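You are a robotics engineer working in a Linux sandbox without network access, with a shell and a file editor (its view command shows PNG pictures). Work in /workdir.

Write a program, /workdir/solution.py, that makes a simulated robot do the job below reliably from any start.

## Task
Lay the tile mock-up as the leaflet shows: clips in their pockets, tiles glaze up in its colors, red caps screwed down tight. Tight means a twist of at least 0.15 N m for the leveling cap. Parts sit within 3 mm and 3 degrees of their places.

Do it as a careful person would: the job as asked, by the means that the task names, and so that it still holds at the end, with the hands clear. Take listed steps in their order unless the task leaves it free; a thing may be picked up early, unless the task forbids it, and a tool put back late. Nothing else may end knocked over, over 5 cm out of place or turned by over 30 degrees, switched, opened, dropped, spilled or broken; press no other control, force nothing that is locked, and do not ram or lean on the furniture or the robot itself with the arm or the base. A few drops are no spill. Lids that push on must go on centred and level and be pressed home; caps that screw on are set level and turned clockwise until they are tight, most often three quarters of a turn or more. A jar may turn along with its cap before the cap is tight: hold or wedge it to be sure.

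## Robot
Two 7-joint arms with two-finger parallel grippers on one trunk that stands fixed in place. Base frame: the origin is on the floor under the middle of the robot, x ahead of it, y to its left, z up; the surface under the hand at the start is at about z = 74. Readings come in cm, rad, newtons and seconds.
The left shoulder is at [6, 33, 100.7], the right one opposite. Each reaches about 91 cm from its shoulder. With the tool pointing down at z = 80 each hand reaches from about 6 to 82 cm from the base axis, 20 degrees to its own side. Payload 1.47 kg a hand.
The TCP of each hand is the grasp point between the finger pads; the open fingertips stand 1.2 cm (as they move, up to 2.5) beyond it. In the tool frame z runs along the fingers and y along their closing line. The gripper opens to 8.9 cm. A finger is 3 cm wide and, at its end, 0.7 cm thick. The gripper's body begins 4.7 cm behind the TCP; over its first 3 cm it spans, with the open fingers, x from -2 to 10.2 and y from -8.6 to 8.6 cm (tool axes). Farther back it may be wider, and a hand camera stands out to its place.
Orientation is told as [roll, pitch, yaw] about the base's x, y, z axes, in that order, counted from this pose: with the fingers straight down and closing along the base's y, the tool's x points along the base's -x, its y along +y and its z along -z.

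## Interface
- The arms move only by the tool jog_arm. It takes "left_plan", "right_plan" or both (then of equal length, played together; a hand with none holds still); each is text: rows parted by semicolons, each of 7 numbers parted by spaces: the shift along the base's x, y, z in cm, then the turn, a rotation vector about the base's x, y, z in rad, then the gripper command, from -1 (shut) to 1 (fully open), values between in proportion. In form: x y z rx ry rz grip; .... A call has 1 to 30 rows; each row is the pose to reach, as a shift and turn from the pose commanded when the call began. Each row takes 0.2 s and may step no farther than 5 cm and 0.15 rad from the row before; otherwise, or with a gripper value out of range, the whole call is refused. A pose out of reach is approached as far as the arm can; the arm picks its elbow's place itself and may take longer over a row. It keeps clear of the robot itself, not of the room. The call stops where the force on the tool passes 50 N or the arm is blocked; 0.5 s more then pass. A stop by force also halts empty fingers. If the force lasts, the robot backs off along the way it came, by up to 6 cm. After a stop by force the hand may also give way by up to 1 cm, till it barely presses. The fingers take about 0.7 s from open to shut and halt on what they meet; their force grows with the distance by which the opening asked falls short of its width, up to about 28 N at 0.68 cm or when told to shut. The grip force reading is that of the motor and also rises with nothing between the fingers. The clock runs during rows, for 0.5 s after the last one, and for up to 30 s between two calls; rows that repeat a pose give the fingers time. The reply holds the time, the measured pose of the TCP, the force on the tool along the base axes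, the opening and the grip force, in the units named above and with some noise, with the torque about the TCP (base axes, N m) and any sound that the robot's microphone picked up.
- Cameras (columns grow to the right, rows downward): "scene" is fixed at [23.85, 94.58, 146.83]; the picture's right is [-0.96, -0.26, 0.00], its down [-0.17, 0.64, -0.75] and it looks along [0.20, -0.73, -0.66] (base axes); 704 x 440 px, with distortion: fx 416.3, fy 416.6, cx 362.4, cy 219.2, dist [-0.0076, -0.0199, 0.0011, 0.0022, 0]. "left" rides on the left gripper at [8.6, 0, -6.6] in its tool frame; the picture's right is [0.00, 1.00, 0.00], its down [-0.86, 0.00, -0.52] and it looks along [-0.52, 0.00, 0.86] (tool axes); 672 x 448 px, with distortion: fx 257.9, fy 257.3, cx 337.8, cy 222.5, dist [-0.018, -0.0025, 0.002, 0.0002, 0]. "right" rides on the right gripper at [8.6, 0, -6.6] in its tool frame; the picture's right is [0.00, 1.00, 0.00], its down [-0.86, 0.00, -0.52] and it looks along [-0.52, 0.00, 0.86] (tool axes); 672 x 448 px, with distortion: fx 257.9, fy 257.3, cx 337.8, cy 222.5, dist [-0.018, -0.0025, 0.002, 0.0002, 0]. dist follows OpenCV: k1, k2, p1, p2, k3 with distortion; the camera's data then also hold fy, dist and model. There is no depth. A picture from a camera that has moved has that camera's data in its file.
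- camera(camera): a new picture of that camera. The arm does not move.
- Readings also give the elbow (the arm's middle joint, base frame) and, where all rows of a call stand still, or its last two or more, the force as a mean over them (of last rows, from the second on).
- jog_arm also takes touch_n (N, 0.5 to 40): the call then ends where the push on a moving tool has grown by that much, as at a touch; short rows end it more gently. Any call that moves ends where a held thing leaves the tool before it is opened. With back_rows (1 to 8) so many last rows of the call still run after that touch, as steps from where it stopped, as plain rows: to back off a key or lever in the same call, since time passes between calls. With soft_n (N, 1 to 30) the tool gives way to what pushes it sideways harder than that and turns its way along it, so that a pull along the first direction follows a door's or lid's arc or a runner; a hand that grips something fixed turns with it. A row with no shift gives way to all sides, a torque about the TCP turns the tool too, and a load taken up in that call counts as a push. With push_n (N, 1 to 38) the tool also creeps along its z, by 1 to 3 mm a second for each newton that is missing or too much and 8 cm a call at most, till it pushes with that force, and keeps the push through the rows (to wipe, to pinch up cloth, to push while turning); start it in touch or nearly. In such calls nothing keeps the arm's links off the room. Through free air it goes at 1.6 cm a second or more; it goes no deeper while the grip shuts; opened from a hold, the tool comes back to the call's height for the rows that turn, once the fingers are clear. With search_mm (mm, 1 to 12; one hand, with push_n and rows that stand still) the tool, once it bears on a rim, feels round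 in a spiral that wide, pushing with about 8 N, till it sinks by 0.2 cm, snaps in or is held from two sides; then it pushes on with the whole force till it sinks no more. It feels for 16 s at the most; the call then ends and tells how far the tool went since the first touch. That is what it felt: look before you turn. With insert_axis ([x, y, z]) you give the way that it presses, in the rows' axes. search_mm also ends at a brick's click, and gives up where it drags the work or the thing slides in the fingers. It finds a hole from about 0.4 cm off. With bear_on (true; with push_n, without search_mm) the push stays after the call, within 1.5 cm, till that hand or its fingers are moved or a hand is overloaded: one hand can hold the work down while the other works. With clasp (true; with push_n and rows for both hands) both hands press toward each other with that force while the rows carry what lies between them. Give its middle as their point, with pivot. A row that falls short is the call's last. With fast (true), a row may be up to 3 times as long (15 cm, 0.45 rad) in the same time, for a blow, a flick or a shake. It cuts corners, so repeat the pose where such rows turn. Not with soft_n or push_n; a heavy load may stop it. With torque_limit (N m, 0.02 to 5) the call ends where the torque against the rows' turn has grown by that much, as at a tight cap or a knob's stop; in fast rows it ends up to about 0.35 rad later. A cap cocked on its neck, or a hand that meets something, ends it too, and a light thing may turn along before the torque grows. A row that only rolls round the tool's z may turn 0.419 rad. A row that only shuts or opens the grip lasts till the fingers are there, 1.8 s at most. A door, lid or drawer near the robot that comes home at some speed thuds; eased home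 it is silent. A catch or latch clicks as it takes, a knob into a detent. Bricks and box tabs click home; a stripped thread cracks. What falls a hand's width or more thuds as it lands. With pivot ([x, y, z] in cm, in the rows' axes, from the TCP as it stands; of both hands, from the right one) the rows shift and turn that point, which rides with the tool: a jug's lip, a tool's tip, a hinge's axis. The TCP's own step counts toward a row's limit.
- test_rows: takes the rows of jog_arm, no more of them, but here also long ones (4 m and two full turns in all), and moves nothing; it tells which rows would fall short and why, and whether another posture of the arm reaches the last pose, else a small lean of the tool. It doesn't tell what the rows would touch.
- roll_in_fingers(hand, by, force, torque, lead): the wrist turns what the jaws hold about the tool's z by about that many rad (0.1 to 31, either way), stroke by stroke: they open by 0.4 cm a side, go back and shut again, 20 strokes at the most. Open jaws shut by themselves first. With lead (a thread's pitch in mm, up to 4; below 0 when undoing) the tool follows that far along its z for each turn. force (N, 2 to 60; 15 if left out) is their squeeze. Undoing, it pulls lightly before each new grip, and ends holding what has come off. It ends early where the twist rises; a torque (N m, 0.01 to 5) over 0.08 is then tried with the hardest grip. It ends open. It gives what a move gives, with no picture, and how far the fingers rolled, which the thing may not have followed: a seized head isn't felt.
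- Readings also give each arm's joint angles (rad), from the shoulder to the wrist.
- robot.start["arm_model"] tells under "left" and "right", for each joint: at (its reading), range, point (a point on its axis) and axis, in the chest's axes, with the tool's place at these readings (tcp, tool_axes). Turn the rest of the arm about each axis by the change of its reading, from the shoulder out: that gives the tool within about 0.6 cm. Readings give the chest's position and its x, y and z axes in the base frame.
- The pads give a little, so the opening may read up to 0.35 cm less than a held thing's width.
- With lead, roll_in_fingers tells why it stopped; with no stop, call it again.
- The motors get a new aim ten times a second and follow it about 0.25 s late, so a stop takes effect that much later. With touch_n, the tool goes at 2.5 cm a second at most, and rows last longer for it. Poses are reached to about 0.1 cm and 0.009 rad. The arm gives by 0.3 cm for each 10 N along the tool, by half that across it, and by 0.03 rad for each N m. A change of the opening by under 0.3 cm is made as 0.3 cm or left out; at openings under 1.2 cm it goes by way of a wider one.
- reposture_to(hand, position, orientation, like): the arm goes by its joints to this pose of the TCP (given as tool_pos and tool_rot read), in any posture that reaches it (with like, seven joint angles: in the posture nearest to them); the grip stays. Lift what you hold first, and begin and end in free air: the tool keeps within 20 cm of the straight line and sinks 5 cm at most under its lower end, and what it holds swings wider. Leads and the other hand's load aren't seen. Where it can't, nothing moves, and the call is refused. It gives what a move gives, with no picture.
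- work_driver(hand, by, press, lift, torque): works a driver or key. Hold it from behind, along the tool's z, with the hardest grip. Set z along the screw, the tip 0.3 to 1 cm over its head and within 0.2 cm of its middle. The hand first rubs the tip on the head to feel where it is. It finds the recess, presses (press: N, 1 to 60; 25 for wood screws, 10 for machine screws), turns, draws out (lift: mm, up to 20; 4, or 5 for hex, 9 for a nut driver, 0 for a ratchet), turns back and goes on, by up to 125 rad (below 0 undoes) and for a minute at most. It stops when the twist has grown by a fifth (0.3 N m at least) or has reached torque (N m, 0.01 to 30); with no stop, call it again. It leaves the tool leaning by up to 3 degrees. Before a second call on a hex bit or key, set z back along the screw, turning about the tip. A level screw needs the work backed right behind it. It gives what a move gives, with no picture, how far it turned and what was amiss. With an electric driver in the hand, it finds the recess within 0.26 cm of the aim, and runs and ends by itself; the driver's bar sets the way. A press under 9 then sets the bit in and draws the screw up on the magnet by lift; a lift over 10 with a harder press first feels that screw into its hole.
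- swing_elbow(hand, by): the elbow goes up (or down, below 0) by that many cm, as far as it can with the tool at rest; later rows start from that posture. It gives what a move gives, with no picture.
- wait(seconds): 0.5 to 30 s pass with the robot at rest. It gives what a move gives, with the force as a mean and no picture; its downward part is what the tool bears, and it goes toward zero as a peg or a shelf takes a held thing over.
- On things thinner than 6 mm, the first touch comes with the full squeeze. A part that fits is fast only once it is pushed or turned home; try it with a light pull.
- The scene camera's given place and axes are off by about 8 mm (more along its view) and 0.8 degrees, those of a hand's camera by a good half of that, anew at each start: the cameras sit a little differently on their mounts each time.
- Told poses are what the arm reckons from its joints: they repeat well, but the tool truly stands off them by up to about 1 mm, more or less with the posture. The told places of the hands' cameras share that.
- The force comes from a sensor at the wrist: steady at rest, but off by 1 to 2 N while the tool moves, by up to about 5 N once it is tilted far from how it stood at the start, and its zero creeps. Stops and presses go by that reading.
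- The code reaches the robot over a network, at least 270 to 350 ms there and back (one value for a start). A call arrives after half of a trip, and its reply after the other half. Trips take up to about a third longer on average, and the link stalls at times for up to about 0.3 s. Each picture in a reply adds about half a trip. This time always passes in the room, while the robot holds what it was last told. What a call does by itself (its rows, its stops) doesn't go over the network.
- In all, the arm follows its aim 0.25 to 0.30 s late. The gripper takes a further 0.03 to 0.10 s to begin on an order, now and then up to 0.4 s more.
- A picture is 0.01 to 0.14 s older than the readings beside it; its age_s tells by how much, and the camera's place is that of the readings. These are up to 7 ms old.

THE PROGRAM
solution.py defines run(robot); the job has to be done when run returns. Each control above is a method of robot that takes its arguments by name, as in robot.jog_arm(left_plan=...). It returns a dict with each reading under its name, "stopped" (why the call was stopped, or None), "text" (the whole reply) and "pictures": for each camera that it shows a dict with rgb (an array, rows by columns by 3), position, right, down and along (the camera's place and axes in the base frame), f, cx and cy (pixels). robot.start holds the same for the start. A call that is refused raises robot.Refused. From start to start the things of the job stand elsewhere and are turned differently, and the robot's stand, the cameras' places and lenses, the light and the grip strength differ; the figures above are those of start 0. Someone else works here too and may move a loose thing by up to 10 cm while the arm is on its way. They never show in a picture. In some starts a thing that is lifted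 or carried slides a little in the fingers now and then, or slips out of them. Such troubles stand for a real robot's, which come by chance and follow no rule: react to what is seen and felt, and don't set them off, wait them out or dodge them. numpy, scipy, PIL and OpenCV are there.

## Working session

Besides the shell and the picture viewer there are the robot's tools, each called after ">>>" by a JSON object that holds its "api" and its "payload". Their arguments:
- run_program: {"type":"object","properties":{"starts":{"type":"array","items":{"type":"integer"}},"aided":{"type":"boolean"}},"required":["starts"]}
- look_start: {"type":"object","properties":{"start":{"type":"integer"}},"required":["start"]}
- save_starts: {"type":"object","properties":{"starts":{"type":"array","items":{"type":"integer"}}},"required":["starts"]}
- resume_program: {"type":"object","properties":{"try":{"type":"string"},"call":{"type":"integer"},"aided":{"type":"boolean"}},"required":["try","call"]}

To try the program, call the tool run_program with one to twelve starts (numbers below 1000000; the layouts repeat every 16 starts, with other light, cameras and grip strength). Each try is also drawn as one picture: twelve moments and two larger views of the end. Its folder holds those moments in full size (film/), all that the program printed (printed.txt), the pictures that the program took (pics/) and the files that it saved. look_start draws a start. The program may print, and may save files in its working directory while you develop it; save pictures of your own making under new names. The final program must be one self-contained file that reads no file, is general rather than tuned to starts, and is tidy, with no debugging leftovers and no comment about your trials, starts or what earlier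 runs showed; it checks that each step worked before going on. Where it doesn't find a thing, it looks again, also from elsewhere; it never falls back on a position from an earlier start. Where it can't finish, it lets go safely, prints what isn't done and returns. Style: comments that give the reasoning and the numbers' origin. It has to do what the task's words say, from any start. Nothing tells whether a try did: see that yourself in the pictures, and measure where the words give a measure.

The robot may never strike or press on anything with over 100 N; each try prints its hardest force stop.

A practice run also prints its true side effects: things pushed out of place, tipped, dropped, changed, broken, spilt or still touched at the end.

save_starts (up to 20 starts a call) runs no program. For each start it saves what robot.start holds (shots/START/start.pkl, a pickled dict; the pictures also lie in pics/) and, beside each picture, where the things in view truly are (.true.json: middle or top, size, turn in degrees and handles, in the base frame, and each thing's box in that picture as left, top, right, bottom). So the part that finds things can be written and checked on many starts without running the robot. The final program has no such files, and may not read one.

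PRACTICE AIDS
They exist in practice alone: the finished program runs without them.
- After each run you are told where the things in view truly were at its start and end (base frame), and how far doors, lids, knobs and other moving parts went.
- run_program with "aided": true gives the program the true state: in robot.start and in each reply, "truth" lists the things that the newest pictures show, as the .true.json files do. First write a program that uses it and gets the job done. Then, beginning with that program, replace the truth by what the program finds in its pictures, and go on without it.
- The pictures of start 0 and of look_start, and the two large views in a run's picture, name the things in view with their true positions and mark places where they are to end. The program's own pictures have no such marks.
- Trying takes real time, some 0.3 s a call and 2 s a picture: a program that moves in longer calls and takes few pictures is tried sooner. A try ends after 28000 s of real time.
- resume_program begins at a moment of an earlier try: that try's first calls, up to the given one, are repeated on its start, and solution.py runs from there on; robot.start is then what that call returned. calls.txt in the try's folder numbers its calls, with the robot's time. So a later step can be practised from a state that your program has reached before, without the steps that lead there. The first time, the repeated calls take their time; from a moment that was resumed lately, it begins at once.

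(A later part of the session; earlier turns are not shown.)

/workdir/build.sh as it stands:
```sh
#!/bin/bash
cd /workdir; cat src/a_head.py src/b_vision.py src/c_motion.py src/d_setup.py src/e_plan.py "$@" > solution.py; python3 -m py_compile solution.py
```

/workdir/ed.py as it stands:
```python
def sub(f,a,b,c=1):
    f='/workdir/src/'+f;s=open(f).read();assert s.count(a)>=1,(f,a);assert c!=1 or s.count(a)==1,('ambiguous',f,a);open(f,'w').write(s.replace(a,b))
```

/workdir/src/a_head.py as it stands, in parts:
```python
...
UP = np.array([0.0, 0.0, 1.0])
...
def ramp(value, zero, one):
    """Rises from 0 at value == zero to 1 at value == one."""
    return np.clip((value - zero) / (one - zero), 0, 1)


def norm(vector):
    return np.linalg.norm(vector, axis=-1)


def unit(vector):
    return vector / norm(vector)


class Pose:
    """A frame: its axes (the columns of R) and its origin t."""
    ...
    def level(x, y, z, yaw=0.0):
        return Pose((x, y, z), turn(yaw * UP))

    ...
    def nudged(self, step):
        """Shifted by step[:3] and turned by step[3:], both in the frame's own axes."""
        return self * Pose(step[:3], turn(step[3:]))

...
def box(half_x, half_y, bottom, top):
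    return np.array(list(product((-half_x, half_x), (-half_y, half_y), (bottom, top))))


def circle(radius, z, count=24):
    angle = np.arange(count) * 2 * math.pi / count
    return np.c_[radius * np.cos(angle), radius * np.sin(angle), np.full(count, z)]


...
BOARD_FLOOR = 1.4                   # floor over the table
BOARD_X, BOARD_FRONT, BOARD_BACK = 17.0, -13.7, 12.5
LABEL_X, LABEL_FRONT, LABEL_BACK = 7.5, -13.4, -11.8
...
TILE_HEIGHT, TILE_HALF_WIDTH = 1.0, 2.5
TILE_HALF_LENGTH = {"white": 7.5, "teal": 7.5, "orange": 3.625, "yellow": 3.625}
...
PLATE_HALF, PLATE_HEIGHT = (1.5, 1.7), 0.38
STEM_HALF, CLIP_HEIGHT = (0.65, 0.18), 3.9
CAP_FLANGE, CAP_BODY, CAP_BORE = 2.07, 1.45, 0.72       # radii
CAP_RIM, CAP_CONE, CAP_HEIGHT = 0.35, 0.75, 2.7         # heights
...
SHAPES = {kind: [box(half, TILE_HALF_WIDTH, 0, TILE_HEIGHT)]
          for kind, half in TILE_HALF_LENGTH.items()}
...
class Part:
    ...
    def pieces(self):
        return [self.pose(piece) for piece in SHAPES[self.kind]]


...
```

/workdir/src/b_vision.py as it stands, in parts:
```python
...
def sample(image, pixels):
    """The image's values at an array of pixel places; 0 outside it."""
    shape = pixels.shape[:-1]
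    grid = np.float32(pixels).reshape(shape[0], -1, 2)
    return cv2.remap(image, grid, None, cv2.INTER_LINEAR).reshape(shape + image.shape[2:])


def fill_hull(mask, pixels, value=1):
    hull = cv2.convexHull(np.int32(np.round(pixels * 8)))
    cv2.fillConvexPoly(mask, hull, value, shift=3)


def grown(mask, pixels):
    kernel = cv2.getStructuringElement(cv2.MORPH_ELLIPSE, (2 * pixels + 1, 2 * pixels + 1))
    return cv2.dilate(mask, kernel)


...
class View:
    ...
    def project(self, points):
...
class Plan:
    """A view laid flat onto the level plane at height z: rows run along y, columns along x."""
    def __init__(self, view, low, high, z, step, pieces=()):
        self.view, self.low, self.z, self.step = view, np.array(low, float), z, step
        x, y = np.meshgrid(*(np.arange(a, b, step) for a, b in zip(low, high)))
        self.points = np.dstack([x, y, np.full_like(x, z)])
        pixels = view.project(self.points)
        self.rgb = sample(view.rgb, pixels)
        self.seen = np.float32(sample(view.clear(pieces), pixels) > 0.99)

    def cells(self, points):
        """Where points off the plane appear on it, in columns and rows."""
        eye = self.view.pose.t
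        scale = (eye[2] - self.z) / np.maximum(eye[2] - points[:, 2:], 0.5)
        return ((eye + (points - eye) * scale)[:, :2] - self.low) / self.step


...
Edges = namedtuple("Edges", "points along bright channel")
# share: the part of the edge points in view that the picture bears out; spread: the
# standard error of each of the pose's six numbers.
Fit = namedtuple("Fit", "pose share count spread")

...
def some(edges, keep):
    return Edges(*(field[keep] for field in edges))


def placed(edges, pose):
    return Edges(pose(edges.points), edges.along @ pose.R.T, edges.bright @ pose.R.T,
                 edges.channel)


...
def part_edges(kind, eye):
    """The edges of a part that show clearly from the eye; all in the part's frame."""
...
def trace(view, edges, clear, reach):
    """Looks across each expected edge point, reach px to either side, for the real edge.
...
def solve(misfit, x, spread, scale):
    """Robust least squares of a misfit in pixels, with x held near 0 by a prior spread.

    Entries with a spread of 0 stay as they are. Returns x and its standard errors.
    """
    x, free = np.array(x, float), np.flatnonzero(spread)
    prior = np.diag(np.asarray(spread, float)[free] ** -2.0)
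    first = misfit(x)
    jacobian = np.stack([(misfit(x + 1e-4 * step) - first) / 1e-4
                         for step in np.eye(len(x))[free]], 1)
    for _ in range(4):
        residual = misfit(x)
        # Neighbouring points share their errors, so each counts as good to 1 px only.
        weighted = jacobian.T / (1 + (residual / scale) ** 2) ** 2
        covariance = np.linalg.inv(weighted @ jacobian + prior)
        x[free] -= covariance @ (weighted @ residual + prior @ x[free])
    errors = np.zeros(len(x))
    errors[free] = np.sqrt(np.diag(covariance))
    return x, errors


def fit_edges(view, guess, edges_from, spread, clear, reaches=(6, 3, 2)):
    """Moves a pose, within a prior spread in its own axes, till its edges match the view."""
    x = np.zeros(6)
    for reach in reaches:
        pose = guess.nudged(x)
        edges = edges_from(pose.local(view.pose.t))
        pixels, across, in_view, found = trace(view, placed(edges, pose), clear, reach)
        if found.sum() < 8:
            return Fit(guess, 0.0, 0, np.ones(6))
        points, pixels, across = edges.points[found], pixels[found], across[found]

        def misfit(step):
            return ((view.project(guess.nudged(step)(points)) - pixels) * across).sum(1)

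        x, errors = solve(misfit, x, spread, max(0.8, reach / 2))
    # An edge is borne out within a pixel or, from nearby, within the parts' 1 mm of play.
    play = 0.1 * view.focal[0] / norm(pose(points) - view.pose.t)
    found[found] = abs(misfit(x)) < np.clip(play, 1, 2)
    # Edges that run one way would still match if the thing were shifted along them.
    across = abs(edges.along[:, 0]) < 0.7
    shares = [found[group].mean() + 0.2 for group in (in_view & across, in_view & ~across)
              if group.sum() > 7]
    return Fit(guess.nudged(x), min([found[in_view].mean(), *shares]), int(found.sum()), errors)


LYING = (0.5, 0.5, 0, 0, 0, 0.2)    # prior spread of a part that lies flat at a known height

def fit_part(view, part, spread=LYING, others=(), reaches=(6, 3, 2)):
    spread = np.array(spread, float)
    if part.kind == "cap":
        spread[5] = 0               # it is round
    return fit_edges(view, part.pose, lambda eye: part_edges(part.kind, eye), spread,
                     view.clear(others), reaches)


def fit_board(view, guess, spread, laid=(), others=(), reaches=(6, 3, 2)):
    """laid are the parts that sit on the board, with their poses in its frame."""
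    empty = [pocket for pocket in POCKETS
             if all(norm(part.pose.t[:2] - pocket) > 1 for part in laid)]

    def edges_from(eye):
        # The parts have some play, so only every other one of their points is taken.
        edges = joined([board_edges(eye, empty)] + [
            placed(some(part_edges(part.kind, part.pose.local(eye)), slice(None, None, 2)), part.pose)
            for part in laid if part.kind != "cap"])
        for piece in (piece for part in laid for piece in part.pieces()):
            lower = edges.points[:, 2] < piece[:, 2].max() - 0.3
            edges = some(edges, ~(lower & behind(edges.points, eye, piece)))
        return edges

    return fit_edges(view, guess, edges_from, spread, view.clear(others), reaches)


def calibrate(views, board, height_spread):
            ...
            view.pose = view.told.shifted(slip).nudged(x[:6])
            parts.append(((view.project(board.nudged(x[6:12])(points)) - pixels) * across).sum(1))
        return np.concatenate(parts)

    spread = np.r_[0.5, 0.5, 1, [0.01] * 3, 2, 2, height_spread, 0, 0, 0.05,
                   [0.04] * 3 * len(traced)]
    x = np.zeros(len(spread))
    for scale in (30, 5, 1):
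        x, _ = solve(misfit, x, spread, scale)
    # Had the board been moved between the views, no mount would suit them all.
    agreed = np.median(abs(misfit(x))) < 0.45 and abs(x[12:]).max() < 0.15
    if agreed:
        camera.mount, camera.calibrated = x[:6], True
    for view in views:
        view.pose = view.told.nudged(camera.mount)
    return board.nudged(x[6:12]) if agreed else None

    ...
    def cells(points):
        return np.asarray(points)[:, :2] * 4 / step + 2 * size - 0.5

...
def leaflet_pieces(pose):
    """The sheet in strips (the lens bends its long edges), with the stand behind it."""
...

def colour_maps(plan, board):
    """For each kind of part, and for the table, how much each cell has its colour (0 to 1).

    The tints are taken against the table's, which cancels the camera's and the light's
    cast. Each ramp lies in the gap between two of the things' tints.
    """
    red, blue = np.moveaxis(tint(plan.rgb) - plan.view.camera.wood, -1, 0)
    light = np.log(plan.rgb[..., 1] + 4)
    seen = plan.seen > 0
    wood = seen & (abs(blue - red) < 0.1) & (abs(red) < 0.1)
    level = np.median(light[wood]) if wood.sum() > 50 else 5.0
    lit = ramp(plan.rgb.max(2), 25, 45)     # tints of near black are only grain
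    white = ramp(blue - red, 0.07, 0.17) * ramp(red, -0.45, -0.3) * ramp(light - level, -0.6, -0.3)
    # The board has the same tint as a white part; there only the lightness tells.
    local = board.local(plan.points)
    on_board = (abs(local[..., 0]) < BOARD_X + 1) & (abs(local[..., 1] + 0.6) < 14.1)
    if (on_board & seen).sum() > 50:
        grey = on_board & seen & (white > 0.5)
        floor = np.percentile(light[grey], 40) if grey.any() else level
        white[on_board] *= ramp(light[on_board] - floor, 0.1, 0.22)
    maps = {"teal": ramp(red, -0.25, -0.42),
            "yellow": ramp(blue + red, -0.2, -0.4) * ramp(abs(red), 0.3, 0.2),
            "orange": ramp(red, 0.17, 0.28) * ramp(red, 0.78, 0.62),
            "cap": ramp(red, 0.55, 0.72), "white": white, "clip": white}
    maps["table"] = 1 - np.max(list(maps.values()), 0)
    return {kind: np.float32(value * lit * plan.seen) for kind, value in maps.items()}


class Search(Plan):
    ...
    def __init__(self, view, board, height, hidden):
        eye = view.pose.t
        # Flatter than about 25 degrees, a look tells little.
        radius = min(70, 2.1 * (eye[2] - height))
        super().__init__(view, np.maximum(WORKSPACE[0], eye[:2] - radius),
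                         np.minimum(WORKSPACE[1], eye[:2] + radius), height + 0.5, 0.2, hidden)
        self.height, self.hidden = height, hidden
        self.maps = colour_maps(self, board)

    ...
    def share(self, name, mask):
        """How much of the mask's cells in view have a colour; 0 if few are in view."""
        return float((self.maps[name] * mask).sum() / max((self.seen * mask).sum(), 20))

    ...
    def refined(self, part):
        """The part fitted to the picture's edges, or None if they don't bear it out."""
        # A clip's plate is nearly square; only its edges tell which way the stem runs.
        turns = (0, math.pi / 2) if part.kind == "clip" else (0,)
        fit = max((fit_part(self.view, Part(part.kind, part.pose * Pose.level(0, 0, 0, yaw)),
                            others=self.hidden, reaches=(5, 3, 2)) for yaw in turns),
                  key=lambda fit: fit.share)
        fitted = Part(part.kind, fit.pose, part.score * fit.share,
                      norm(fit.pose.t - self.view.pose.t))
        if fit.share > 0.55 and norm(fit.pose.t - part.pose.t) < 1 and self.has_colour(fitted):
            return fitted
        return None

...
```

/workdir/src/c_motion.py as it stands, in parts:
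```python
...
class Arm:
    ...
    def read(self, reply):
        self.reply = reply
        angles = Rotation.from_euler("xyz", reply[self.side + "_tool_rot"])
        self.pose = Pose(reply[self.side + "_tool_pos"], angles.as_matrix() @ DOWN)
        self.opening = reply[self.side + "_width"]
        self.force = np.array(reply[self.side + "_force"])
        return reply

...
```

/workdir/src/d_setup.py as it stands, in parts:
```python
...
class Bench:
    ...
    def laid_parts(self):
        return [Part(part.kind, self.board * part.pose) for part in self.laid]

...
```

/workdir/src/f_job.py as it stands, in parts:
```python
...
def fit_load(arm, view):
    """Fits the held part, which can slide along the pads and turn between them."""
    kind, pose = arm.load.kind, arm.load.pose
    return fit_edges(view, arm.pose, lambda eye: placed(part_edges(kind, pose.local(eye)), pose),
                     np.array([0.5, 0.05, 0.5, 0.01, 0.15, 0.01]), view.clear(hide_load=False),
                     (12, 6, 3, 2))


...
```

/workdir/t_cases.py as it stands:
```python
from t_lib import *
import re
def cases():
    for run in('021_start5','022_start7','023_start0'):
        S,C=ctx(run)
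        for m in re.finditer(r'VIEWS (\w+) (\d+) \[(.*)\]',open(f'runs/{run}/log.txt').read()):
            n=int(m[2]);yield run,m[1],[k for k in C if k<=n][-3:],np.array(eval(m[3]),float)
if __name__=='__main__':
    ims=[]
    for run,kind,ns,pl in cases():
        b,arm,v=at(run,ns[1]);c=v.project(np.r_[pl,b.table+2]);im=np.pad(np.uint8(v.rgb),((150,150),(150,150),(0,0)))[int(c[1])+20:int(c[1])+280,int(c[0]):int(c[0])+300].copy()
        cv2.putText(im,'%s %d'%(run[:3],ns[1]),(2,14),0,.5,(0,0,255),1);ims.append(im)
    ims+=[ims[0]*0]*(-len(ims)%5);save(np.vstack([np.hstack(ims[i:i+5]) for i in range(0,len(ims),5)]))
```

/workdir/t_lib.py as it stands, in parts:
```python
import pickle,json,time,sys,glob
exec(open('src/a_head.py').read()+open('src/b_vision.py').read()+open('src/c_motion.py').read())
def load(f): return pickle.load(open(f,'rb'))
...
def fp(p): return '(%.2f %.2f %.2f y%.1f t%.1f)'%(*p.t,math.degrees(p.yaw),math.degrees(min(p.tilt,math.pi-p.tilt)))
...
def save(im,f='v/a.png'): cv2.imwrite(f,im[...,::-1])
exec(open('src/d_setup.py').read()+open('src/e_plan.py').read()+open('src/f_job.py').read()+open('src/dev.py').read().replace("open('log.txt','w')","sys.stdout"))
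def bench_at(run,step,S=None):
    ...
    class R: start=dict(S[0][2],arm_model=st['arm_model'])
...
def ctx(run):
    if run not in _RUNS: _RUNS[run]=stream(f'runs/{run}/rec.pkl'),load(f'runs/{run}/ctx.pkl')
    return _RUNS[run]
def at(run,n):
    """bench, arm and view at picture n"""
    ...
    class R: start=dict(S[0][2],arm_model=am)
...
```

```bash
cd /workdir
python3 - <<'E'
from ed import sub
s=open('src/b_vision.py').read()
a=s.index('def fit_edges(');b=s.index('LYING =')
s=s[:a]+'''def fit_edges(sights, guess, edges_from, spread, reaches=(6, 3, 2)):
    """Moves a pose, within a prior spread in its own axes, till its edges match the pictures.

    sights are pairs of a view and its mask of what is clear.
    """
    x = np.zeros(6)
    for reach in reaches:
        pose, traces = guess.nudged(x), []
        for view, clear in sights:
            edges = edges_from(pose.local(view.pose.t))
            pixels, across, in_view, found = trace(view, placed(edges, pose), clear, reach)
            traces.append((view, some(edges, in_view), pixels[in_view], across[in_view], found[in_view]))
        found = np.concatenate([found for *_, found in traces])
        if found.sum() < 8:
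            return Fit(guess, 0.0, int(found.sum()), len(found))

        def misfit(step):
            pose = guess.nudged(step)
            return np.concatenate([((view.project(pose(edges.points)) - pixels) * across).sum(1)
                                   for view, edges, pixels, across, _ in traces])[found]

        x = solve(misfit, x, spread, max(0.8, reach / 2))
    # An edge is borne out within a pixel or, from nearby, within the parts' 1 mm of play.
    play = np.concatenate([0.1 * view.focal[0] / norm(pose(edges.points) - view.pose.t)
                           for view, edges, *_ in traces])
    found[found] = abs(misfit(x)) < np.clip(play[found], 1, 2)
    # Edges that run one way would still match if the thing were shifted along them.
    across = np.concatenate([abs(edges.along[:, 0]) < 0.7 for _, edges, *_ in traces])
    shares = [found[group].mean() + 0.2 for group in (across, ~across) if group.sum() > 7]
    return Fit(guess.nudged(x), min([found.mean(), *shares]), int(found.sum()), len(found))


'''+s[b:]
open('src/b_vision.py','w').write(s)
sub('b_vision.py','''# share: the part of the edge points in view that the picture bears out; spread: the
# standard error of each of the pose's six numbers.
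Fit = namedtuple("Fit", "pose share count spread")''','''# Of the edge points in_view, the picture bears out a count, and so a share.
Fit = namedtuple("Fit", "pose share count in_view")''')
sub('b_vision.py','''    Entries with a spread of 0 stay as they are. Returns x and its standard errors.
''','''    Entries with a spread of 0 stay as they are.
''')
sub('b_vision.py','''        covariance = np.linalg.inv(weighted @ jacobian + prior)
        x[free] -= covariance @ (weighted @ residual + prior @ x[free])
    errors = np.zeros(len(x))
    errors[free] = np.sqrt(np.diag(covariance))
    return x, errors
''','''        x[free] -= np.linalg.solve(weighted @ jacobian + prior,
                                   weighted @ residual + prior @ x[free])
    return x
''')
sub('b_vision.py','x, _ = solve(misfit, x, spread, scale)','x = solve(misfit, x, spread, scale)')
sub('b_vision.py','''def fit_part(view, part, spread=LYING, others=(), reaches=(6, 3, 2)):''','''def fit_part(sights, part, spread=LYING, reaches=(6, 3, 2)):''')
sub('b_vision.py','''    return fit_edges(view, part.pose, lambda eye: part_edges(part.kind, eye), spread,
                     view.clear(others), reaches)''','''    return fit_edges(sights, part.pose, lambda eye: part_edges(part.kind, eye), spread, reaches)''')
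sub('b_vision.py','''    return fit_edges(view, guess, edges_from, spread, view.clear(others), reaches)''','''    return fit_edges([(view, view.clear(others))], guess, edges_from, spread, reaches)''')
sub('b_vision.py','''        self.seen = np.float32(sample(view.clear(pieces), pixels) > 0.99)
''','''        self.sight = view, view.clear(pieces)
        self.seen = np.float32(sample(self.sight[1], pixels) > 0.99)
''')
sub('b_vision.py','''        scale = (eye[2] - self.z) / np.maximum(eye[2] - points[:, 2:], 0.5)
        return ((eye + (points - eye) * scale)[:, :2] - self.low) / self.step
''','''        scale = (eye[2] - self.z) / np.maximum(eye[2] - points[..., 2:], 0.5)
        return ((eye + (points - eye) * scale)[..., :2] - self.low) / self.step

    def covered(self, pieces):
        mask = np.zeros(self.seen.shape, np.uint8)
        for piece in pieces:
            fill_hull(mask, self.cells(piece))
        return mask
''')
sub('b_vision.py','''        fit = max((fit_part(self.view, Part(part.kind, part.pose * Pose.level(0, 0, 0, yaw)),
                            others=self.hidden, reaches=(5, 3, 2)) for yaw in turns),
''','''        fit = max((fit_part([self.sight], Part(part.kind, part.pose * Pose.level(0, 0, 0, yaw)),
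                            reaches=(5, 3, 2)) for yaw in turns),
''')
sub('b_vision.py','''        self.height, self.hidden = height, hidden
''','''        self.height = height
''')
sub('b_vision.py','''    # The board has the same tint as a white part; there only the lightness tells.
    local = board.local(plan.points)
    on_board = (abs(local[..., 0]) < BOARD_X + 1) & (abs(local[..., 1] + 0.6) < 14.1)
    if (on_board & seen).sum() > 50:
        grey = on_board & seen & (white > 0.5)
        floor = np.percentile(light[grey], 40) if grey.any() else level
        white[on_board] *= ramp(light[on_board] - floor, 0.1, 0.22)
''','''    # The board has the same tint as a white part; there only the lightness tells. The
    # floor's own is found by leaving out, more and more, what is lighter than it.
    local = board.local(plan.points)
    on_board = (abs(local[..., 0]) < BOARD_X + 0.5) & (abs(local[..., 1] + 0.6) < 13.6)
    grey = on_board & seen & (white > 0.5) & (plan.covered(known) == 0)
    floor = np.full_like(light, np.percentile(light[grey], 40) if grey.any() else level)
    for margin in (0.15, 0.08, 0.05):
        weight = np.float32(grey & (light < floor + margin) & (light > floor - 0.3))
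        floor += (cv2.GaussianBlur((light - floor) * weight, (0, 0), 2.5 / plan.step)
                  / (cv2.GaussianBlur(weight, (0, 0), 2.5 / plan.step) + 0.02))
    white[on_board] *= ramp(light - floor, 0.05, 0.15)[on_board]
''')
sub('b_vision.py','def colour_maps(plan, board):','def colour_maps(plan, board, known=()):')
sub('f_job.py','''    return fit_edges(view, arm.pose, lambda eye: placed(part_edges(kind, pose.local(eye)), pose),
                     np.array([0.5, 0.05, 0.5, 0.01, 0.15, 0.01]), view.clear(hide_load=False),
                     (12, 6, 3, 2))''','''    return fit_edges([(view, view.clear(hide_load=False))], arm.pose,
                     lambda eye: placed(part_edges(kind, pose.local(eye)), pose),
                     np.array([0.5, 0.05, 0.5, 0.01, 0.15, 0.01]), (12, 6, 3, 2))''')
s=open('t_lib.py').read()
s=s.replace("open('src/b_vision.py').read()+","open('src/b_vision.py').read()+open('src/b_stray.py').read()+")
open('t_lib.py','w').write(s)
s=open('build.sh').read().replace('src/b_vision.py','src/b_vision.py src/b_stray.py');open('build.sh','w').write(s)
E
cat > src/b_stray.py <<'E'

# --------------------------------------------------------------------------------------
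# Finding a part that has fallen, and so may lie anyhow and on anything
# --------------------------------------------------------------------------------------

TOPPLED = 1.0                       # tilted by more, a clip or a cap has fallen over


def box_skin(half, middle, spacing):
    """Rows of point, outward normal and area for the faces of a box."""
    rows = []
    for axis, side in product(range(3), (-1, 1)):
        counts = np.ceil(2 * np.array(half) / spacing).astype(int)
        counts[axis] = 1
        spans = [(2 * np.arange(n) + 1 - n) / n * size for n, size in zip(counts, half)]
        spans[axis] = [side * half[axis]]
        area = 4 * np.prod(half) / half[axis] / counts.prod()
        rows += [(*np.add(point, middle), *side * np.eye(3)[axis], area) for point in product(*spans)]
    return np.array(rows)


def skin(kind):
    """Rows of point, outward normal and area for the faces that have a part's colour."""
    if kind == "clip":
        stem = (CLIP_HEIGHT - PLATE_HEIGHT) / 2
        return np.r_[box_skin((*PLATE_HALF, PLATE_HEIGHT / 2), PLATE_HEIGHT / 2 * UP, 0.6),
                     box_skin((*STEM_HALF, stem), (CLIP_HEIGHT - stem) * UP, 0.7)]
    if kind == "cap":
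        outline = np.array([(CAP_BORE, 0), (CAP_BODY, 0), (CAP_FLANGE, 0), (CAP_FLANGE, CAP_RIM),
                            (CAP_BODY, CAP_CONE), (CAP_BODY, 1.4), (CAP_BODY, 2.05),
                            (CAP_BODY, CAP_HEIGHT), (CAP_BORE, CAP_HEIGHT)])
        return np.vstack([np.c_[circle(*(a + b) / 2, 16), circle(*unit(b - a)[::-1] * (1, -1), 16),
                                np.full(16, math.pi * (a + b)[0] * norm(b - a) / 16)]
                          for a, b in zip(outline, outline[1:])])
    faces = box_skin((TILE_HALF_LENGTH[kind], TILE_HALF_WIDTH, TILE_HEIGHT / 2),
                     TILE_HEIGHT / 2 * UP, 0.75)
    return faces[faces[:, 5] > 0]


def rest_attitudes(kind):
    """The turns in which a part comes to rest: upright, or on its rim and its top."""
    return {"clip": [(0, 0, 0), (1.97, 0, 0), (0, 1.81, 0)],
            "cap": [(0, 0, 0), (1.83, 0, 0), (math.pi, 0, 0)]}.get(kind, [(0, 0, 0)])


class Hunt:
    """The search for one part round a place, in views from several sides.

    A pose scores by how much of the part's colour its outline takes in, less what else it
    takes in. Where known parts explain the colour, it counts neither way.
    """

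    def __init__(self, kind, place, views, board, known, hidden):
        self.kind, self.table = kind, board.t[2] - BOARD_FLOOR
        self.middle = max(piece[:, 2].max() for piece in SHAPES[kind]) / 3 * UP
        self.skin = skin(kind) - (*self.middle, 0, 0, 0, 0)
        self.plans = [Plan(view, place[:2] - 19, place[:2] + 19, board.t[2], 0.14, hidden)
                      for view in views]
        self.evidence = [self.weigh(plan, board, known) for plan in self.plans]

    def weigh(self, plan, board, known):
        maps = colour_maps(plan, board, [piece for part in known for piece in part.pieces()])
        whites = ("white", "clip")
        kinds = whites if self.kind in whites else (self.kind,)
        explained = plan.covered(piece for part in known if part.kind in kinds
                                 for piece in part.pieces())
        evidence = 2 * maps[self.kind] - 1
        if self.kind in whites:     # the trim and the label are light, too
            x, y = np.moveaxis(abs(board.local(plan.points)[..., :2]), -1, 0)
            rim = np.maximum(x - 15.3, y - 10.8)
            explained[(0 < rim) & ((rim < 1.0) | (rim < 2.8) & (x < LABEL_X))] = 1
        elif self.kind != "cap":    # glare
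            evidence = np.minimum(evidence + maps["white"], 1)
        evidence[(grown(explained, 2) > 0) & (evidence > 0)] = 0
        return cv2.GaussianBlur(evidence * plan.seen, (0, 0), 1.2)

    def scores(self, middles, turns):
        """For each pose, the evidence within its outline and that outline's size."""
        matrices = turns.as_matrix().transpose(0, 2, 1)
        points, normals = self.skin[:, :3] @ matrices + middles[:, None], self.skin[:, 3:6] @ matrices
        # Faces of a clip that don't look up take on the colour of the ground.
        areas = self.skin[:, 6] * (ramp(normals[..., 2], 0.1, 0.4) if self.kind == "clip" else 1)
        total = size = 0
        for plan, evidence in zip(self.plans, self.evidence):
            rays = plan.view.pose.t - points
            angles = areas * np.maximum((rays * normals).sum(2), 0) / norm(rays) ** 3
            total = total + (angles * sample(evidence, plan.cells(points))).sum(1)
            size = size + angles.sum(1)
        sunk = np.maximum(self.table - 0.1 - points[..., 2].min(1), 0)
        return total - sunk * size, size

    def candidates(self, count=2400):
        """Poses drawn at random over the part's colour, and then climbing to their peaks."""
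        random = np.random.default_rng(0)
        middles = []
        for plan, evidence in zip(self.plans, self.evidence):
            spots = plan.points[cv2.blur(evidence, (5, 5)) > 0.3]
            if len(spots):
                spots = spots[random.integers(len(spots), size=count // len(self.plans))]
                rays = plan.view.pose.t - spots
                middles.append(spots + rays / rays[:, 2:] * random.uniform(-1, 2.5, (len(spots), 1)))
        if not middles:
            return []
        middles = np.vstack(middles)
        turns = (Rotation.from_rotvec(random.uniform(-math.pi, math.pi, (len(middles), 1)) * UP)
                 * Rotation.from_rotvec(random.choice(rest_attitudes(self.kind), len(middles))))
        score, _ = self.scores(middles, turns)
        # A far corner moves as much by a turn as by a shift.
        turn_step = np.array([0.5, 0.5, 1]) / norm(self.skin[:, :3]).max()
        for keep, step in zip(np.geomspace(120, 12, 28).astype(int), np.geomspace(0.8, 0.03, 28)):
            best = np.argsort(-score)[:keep]
            parents = np.repeat(best, 12)
            noise = random.normal(0, step, (len(parents), 6)) * (random.random((len(parents), 6)) < 0.6)
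            noise[::12] = 0
            middles = middles[parents] + noise[:, :3]
            turns = Rotation.from_rotvec(noise[:, 3:] * turn_step) * turns[parents]
            score, size = self.scores(middles, turns)
            best = score.reshape(-1, 12).argmax(1) + 12 * np.arange(len(best))
            middles, turns, score, size = middles[best], turns[best], score[best], size[best]
        return [Part(self.kind, Pose(middles[i], turns[i].as_matrix()) * Pose(-self.middle),
                     score[i] / size[i]) for i in np.argsort(-score)]

    def refined(self, part):
        """An upright part fitted to its edges, which also tell whether it is really there."""
        if part.pose.tilt > TOPPLED:
            return part
        sights = [plan.sight for plan in self.plans]
        turns = (0, math.pi / 2) if self.kind == "clip" else (0,)
        fit = max((fit_part(sights, Part(self.kind, part.pose * Pose.level(0, 0, 0, yaw)),
                            (0.5, 0.5, 0.5, 0.2, 0.2, 0.2), (8, 5, 3, 2)) for yaw in turns),
                  key=lambda fit: fit.share)
        total, size = self.scores(fit.pose(self.middle)[None], Rotation.from_matrix(fit.pose.R[None]))
        return Part(self.kind, fit.pose, float(ramp(total[0] / size[0], -0.2, 0.4)) * fit.share)

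    def part(self):
        """The part that suits the views best, or None."""
        best = max(map(self.refined, self.candidates()[:6]), key=lambda part: part.score, default=None)
        return best if best and best.score > 0.45 else None

E
cat > t_a.py <<'E'
from t_cases import *
ims=[]
sel=sys.argv[1:]
extra={}
for run,kind,ns,pl in cases():
    V=[at(run,n) for n in ns];b=V[0][0];views=[v for _,_,v in V];S,_=ctx(run)
    known=b.loose+b.laid_parts()+extra.setdefault(run,[]);t0=time.time()
    H=Hunt(kind,pl,views,b.board,known,leaflet_pieces(b.leaflet));c=H.candidates();R=[H.refined(p) for p in c[:6]];p=max(R,key=lambda p:p.score,default=None)
    T=[t for n in ns for t in S[n][2]['truth'] if 'board' not in t['name']]
    if p:
        mid=p.pose((0,0,max(q[:,2].max() for q in SHAPES[kind])/2));t=min(T,key=lambda t:norm(t['centre']-mid))
        print(run[:3],ns[1],kind,'raw %.2f'%c[0].score,fp(p.pose),'s%.2f'%p.score,'| mid',mid.round(2),'T',t['name'],t['centre'],t['yaw'],t['tilt'],'%.1fs'%(time.time()-t0))
        if p.score>.45: extra[run].append(p)
    else: print(run,ns,kind,None)
    v=views[1];im=np.uint8(v.rgb).copy()
    if p:
        for q in p.pieces(): cv2.polylines(im,[cv2.convexHull(np.int32(np.round(v.project(q)*8)))],1,(255,0,255),1,shift=3)
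    cc=v.project(np.r_[pl,b.table+2]);im=np.pad(im,((150,150),(150,150),(0,0)))[int(cc[1])+20:int(cc[1])+280,int(cc[0]):int(cc[0])+300].copy()
    cv2.putText(im,'%s %d'%(run[:3],ns[1]),(2,14),0,.5,(0,0,255),1);ims.append(im)
ims+=[ims[0]*0]*(-len(ims)%5);save(np.vstack([np.hstack(ims[i:i+5]) for i in range(0,len(ims),5)]))
E
cp t_a.py t_hunt.py; python3 t_hunt.py
```

```text
021 19 clip raw 0.98 (45.03 -2.15 76.86 y-156.6 t35.7) s0.30 | mid [45.32 -1.05 78.44] T leveling clip [49.6, 1.2, 77.6] 101.0 10 1.1s
021 36 cap raw 0.74 (53.74 -56.27 76.00 y38.2 t77.7) s0.74 | mid [ 52.98 -55.19  75.71] T leveling clip [55.2, -36.7, 75.9] 27.0 0 0.8s
021 53 white raw 0.91 (48.91 17.96 75.78 y-170.6 t0.2) s0.98 | mid [48.91 17.96 76.28] T wall tile [48.9, 18.0, 76.3] 9.0 0 1.0s
021 70 clip raw 0.79 (36.55 -34.44 81.56 y152.8 t60.2) s0.82 | mid [ 34.87 -34.65  80.59] T leveling clip [43.4, -39.4, 75.9] 27.0 0 0.8s
021 86 teal raw 0.93 (59.88 27.13 75.53 y51.2 t11.8) s0.98 | mid [59.89 27.23 76.02] T wall tile [59.9, 27.2, 76.1] 50.0 12 1.0s
021 102 orange raw 0.96 (60.98 0.45 75.63 y94.3 t4.0) s0.96 | mid [60.97  0.42 76.13] T half tile [61.1, 0.4, 76.2] -86.0 4 0.6s
021 120 cap raw 0.85 (51.16 6.17 77.42 y120.5 t74.7) s0.86 | mid [50.45  5.08 77.07] T leveling clip [49.6, 1.2, 77.6] 101.0 10 0.9s
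022 15 white raw 0.50 (43.43 5.95 76.16 y18.9 t4.9) s1.00 | mid [43.43  5.91 76.66] T wall tile [43.3, 5.8, 76.7] -161.0 5 1.1s
022 31 teal raw 0.69 (38.92 -8.04 75.70 y17.2 t0.4) s0.98 | mid [38.92 -8.04 76.2 ] T wall tile [39.0, -8.0, 76.3] 18.0 0 1.0s
022 47 cap raw 0.92 (58.54 -16.39 76.65 y178.1 t3.1) s0.92 | mid [ 58.5  -16.45  75.31] T half tile [63.8, -20.5, 74.5] 84.0 0 0.8s
022 64 cap raw 0.91 (51.12 11.70 77.03 y39.7 t18.5) s0.98 | mid [51.48 11.92 78.31] T leveling cap [51.4, 11.9, 78.3] -128.0 19 0.9s
022 80 teal raw 0.89 (47.04 27.88 73.91 y-131.1 t0.3) s1.00 | mid [47.03 27.88 74.41] T wall tile [47.0, 27.8, 74.5] 49.0 0 1.1s
022 96 cap raw 0.92 (43.10 -28.24 74.00 y-154.1 t0.2) s1.00 | mid [ 43.1  -28.24  75.35] T leveling clip [48.4, -11.6, 76.9] 90.0 0 0.9s
023 14 clip raw 0.74 (45.98 14.64 75.73 y-169.8 t11.3) s1.00 | mid [46.36 14.63 77.64] T leveling clip [46.3, 14.7, 77.6] -169.0 10 1.0s
023 31 clip raw 0.64 (36.91 -3.37 75.42 y69.3 t2.6) s1.00 | mid [37.   -3.34 77.37] T leveling clip [37.0, -3.3, 77.3] -110.0 0 1.0s
023 47 white raw 0.98 (48.27 3.68 75.77 y-36.2 t0.2) s1.00 | mid [48.27  3.68 76.27] T wall tile [48.3, 3.7, 76.3] -36.0 0 1.0s
023 63 white raw 0.74 (37.01 22.51 75.77 y26.8 t10.4) s1.00 | mid [37.01 22.6  76.26] T wall tile [37.0, 22.6, 76.3] 26.0 10 1.0s
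023 80 yellow raw 0.81 (28.76 -15.93 74.91 y-53.8 t0.7) s1.00 | mid [ 28.76 -15.93  75.41] T half tile [28.8, -15.9, 75.5] -54.0 0 0.6s
023 97 clip raw 0.73 (42.01 -35.24 74.01 y80.6 t1.1) s1.00 | mid [ 42.02 -35.21  75.95] T leveling clip [42.1, -35.2, 75.9] 81.0 0 1.0s
```

```bash
cd /workdir && ls && ls src && wc -l src/*.py
```

```text
__pycache__
base.py
build.sh
colstat.py
ed.py
embed.py
fitgeo.py
g.pkl
geo.py
meas2.py
mont.py
mr.pkl
p1.txt
p2.txt
pics
plot.py
replay.py
runs
shots
show.sh
solution.py
src
st
start0
t_a.py
t_cases.py
t_dbg.py
t_hunt.py
t_leaf.py
t_lib.py
t_parts.py
t_plan.py
t_plan2.py
t_s3.py
t_shape.py
t_vis.py
t_zoom.py
v
a_head.py
b_stray.py
b_vision.py
c_motion.py
d_setup.py
dev.py
e_plan.py
f_job.py
x_drop.py
x_e1.py
x_e2.py
x_e3.py
x_e4.py
x_e5.py
x_exp.py
x_job.py
x_state.py
x_survey.py
   175 src/a_head.py
   139 src/b_stray.py
   663 src/b_vision.py
   318 src/c_motion.py
   254 src/d_setup.py
    44 src/dev.py
   186 src/e_plan.py
   262 src/f_job.py
    13 src/x_drop.py
    22 src/x_e1.py
    46 src/x_e2.py
     9 src/x_e3.py
    17 src/x_e4.py
     4 src/x_e5.py
     7 src/x_exp.py
    46 src/x_job.py
     2 src/x_state.py
     8 src/x_survey.py
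  2215 total
```

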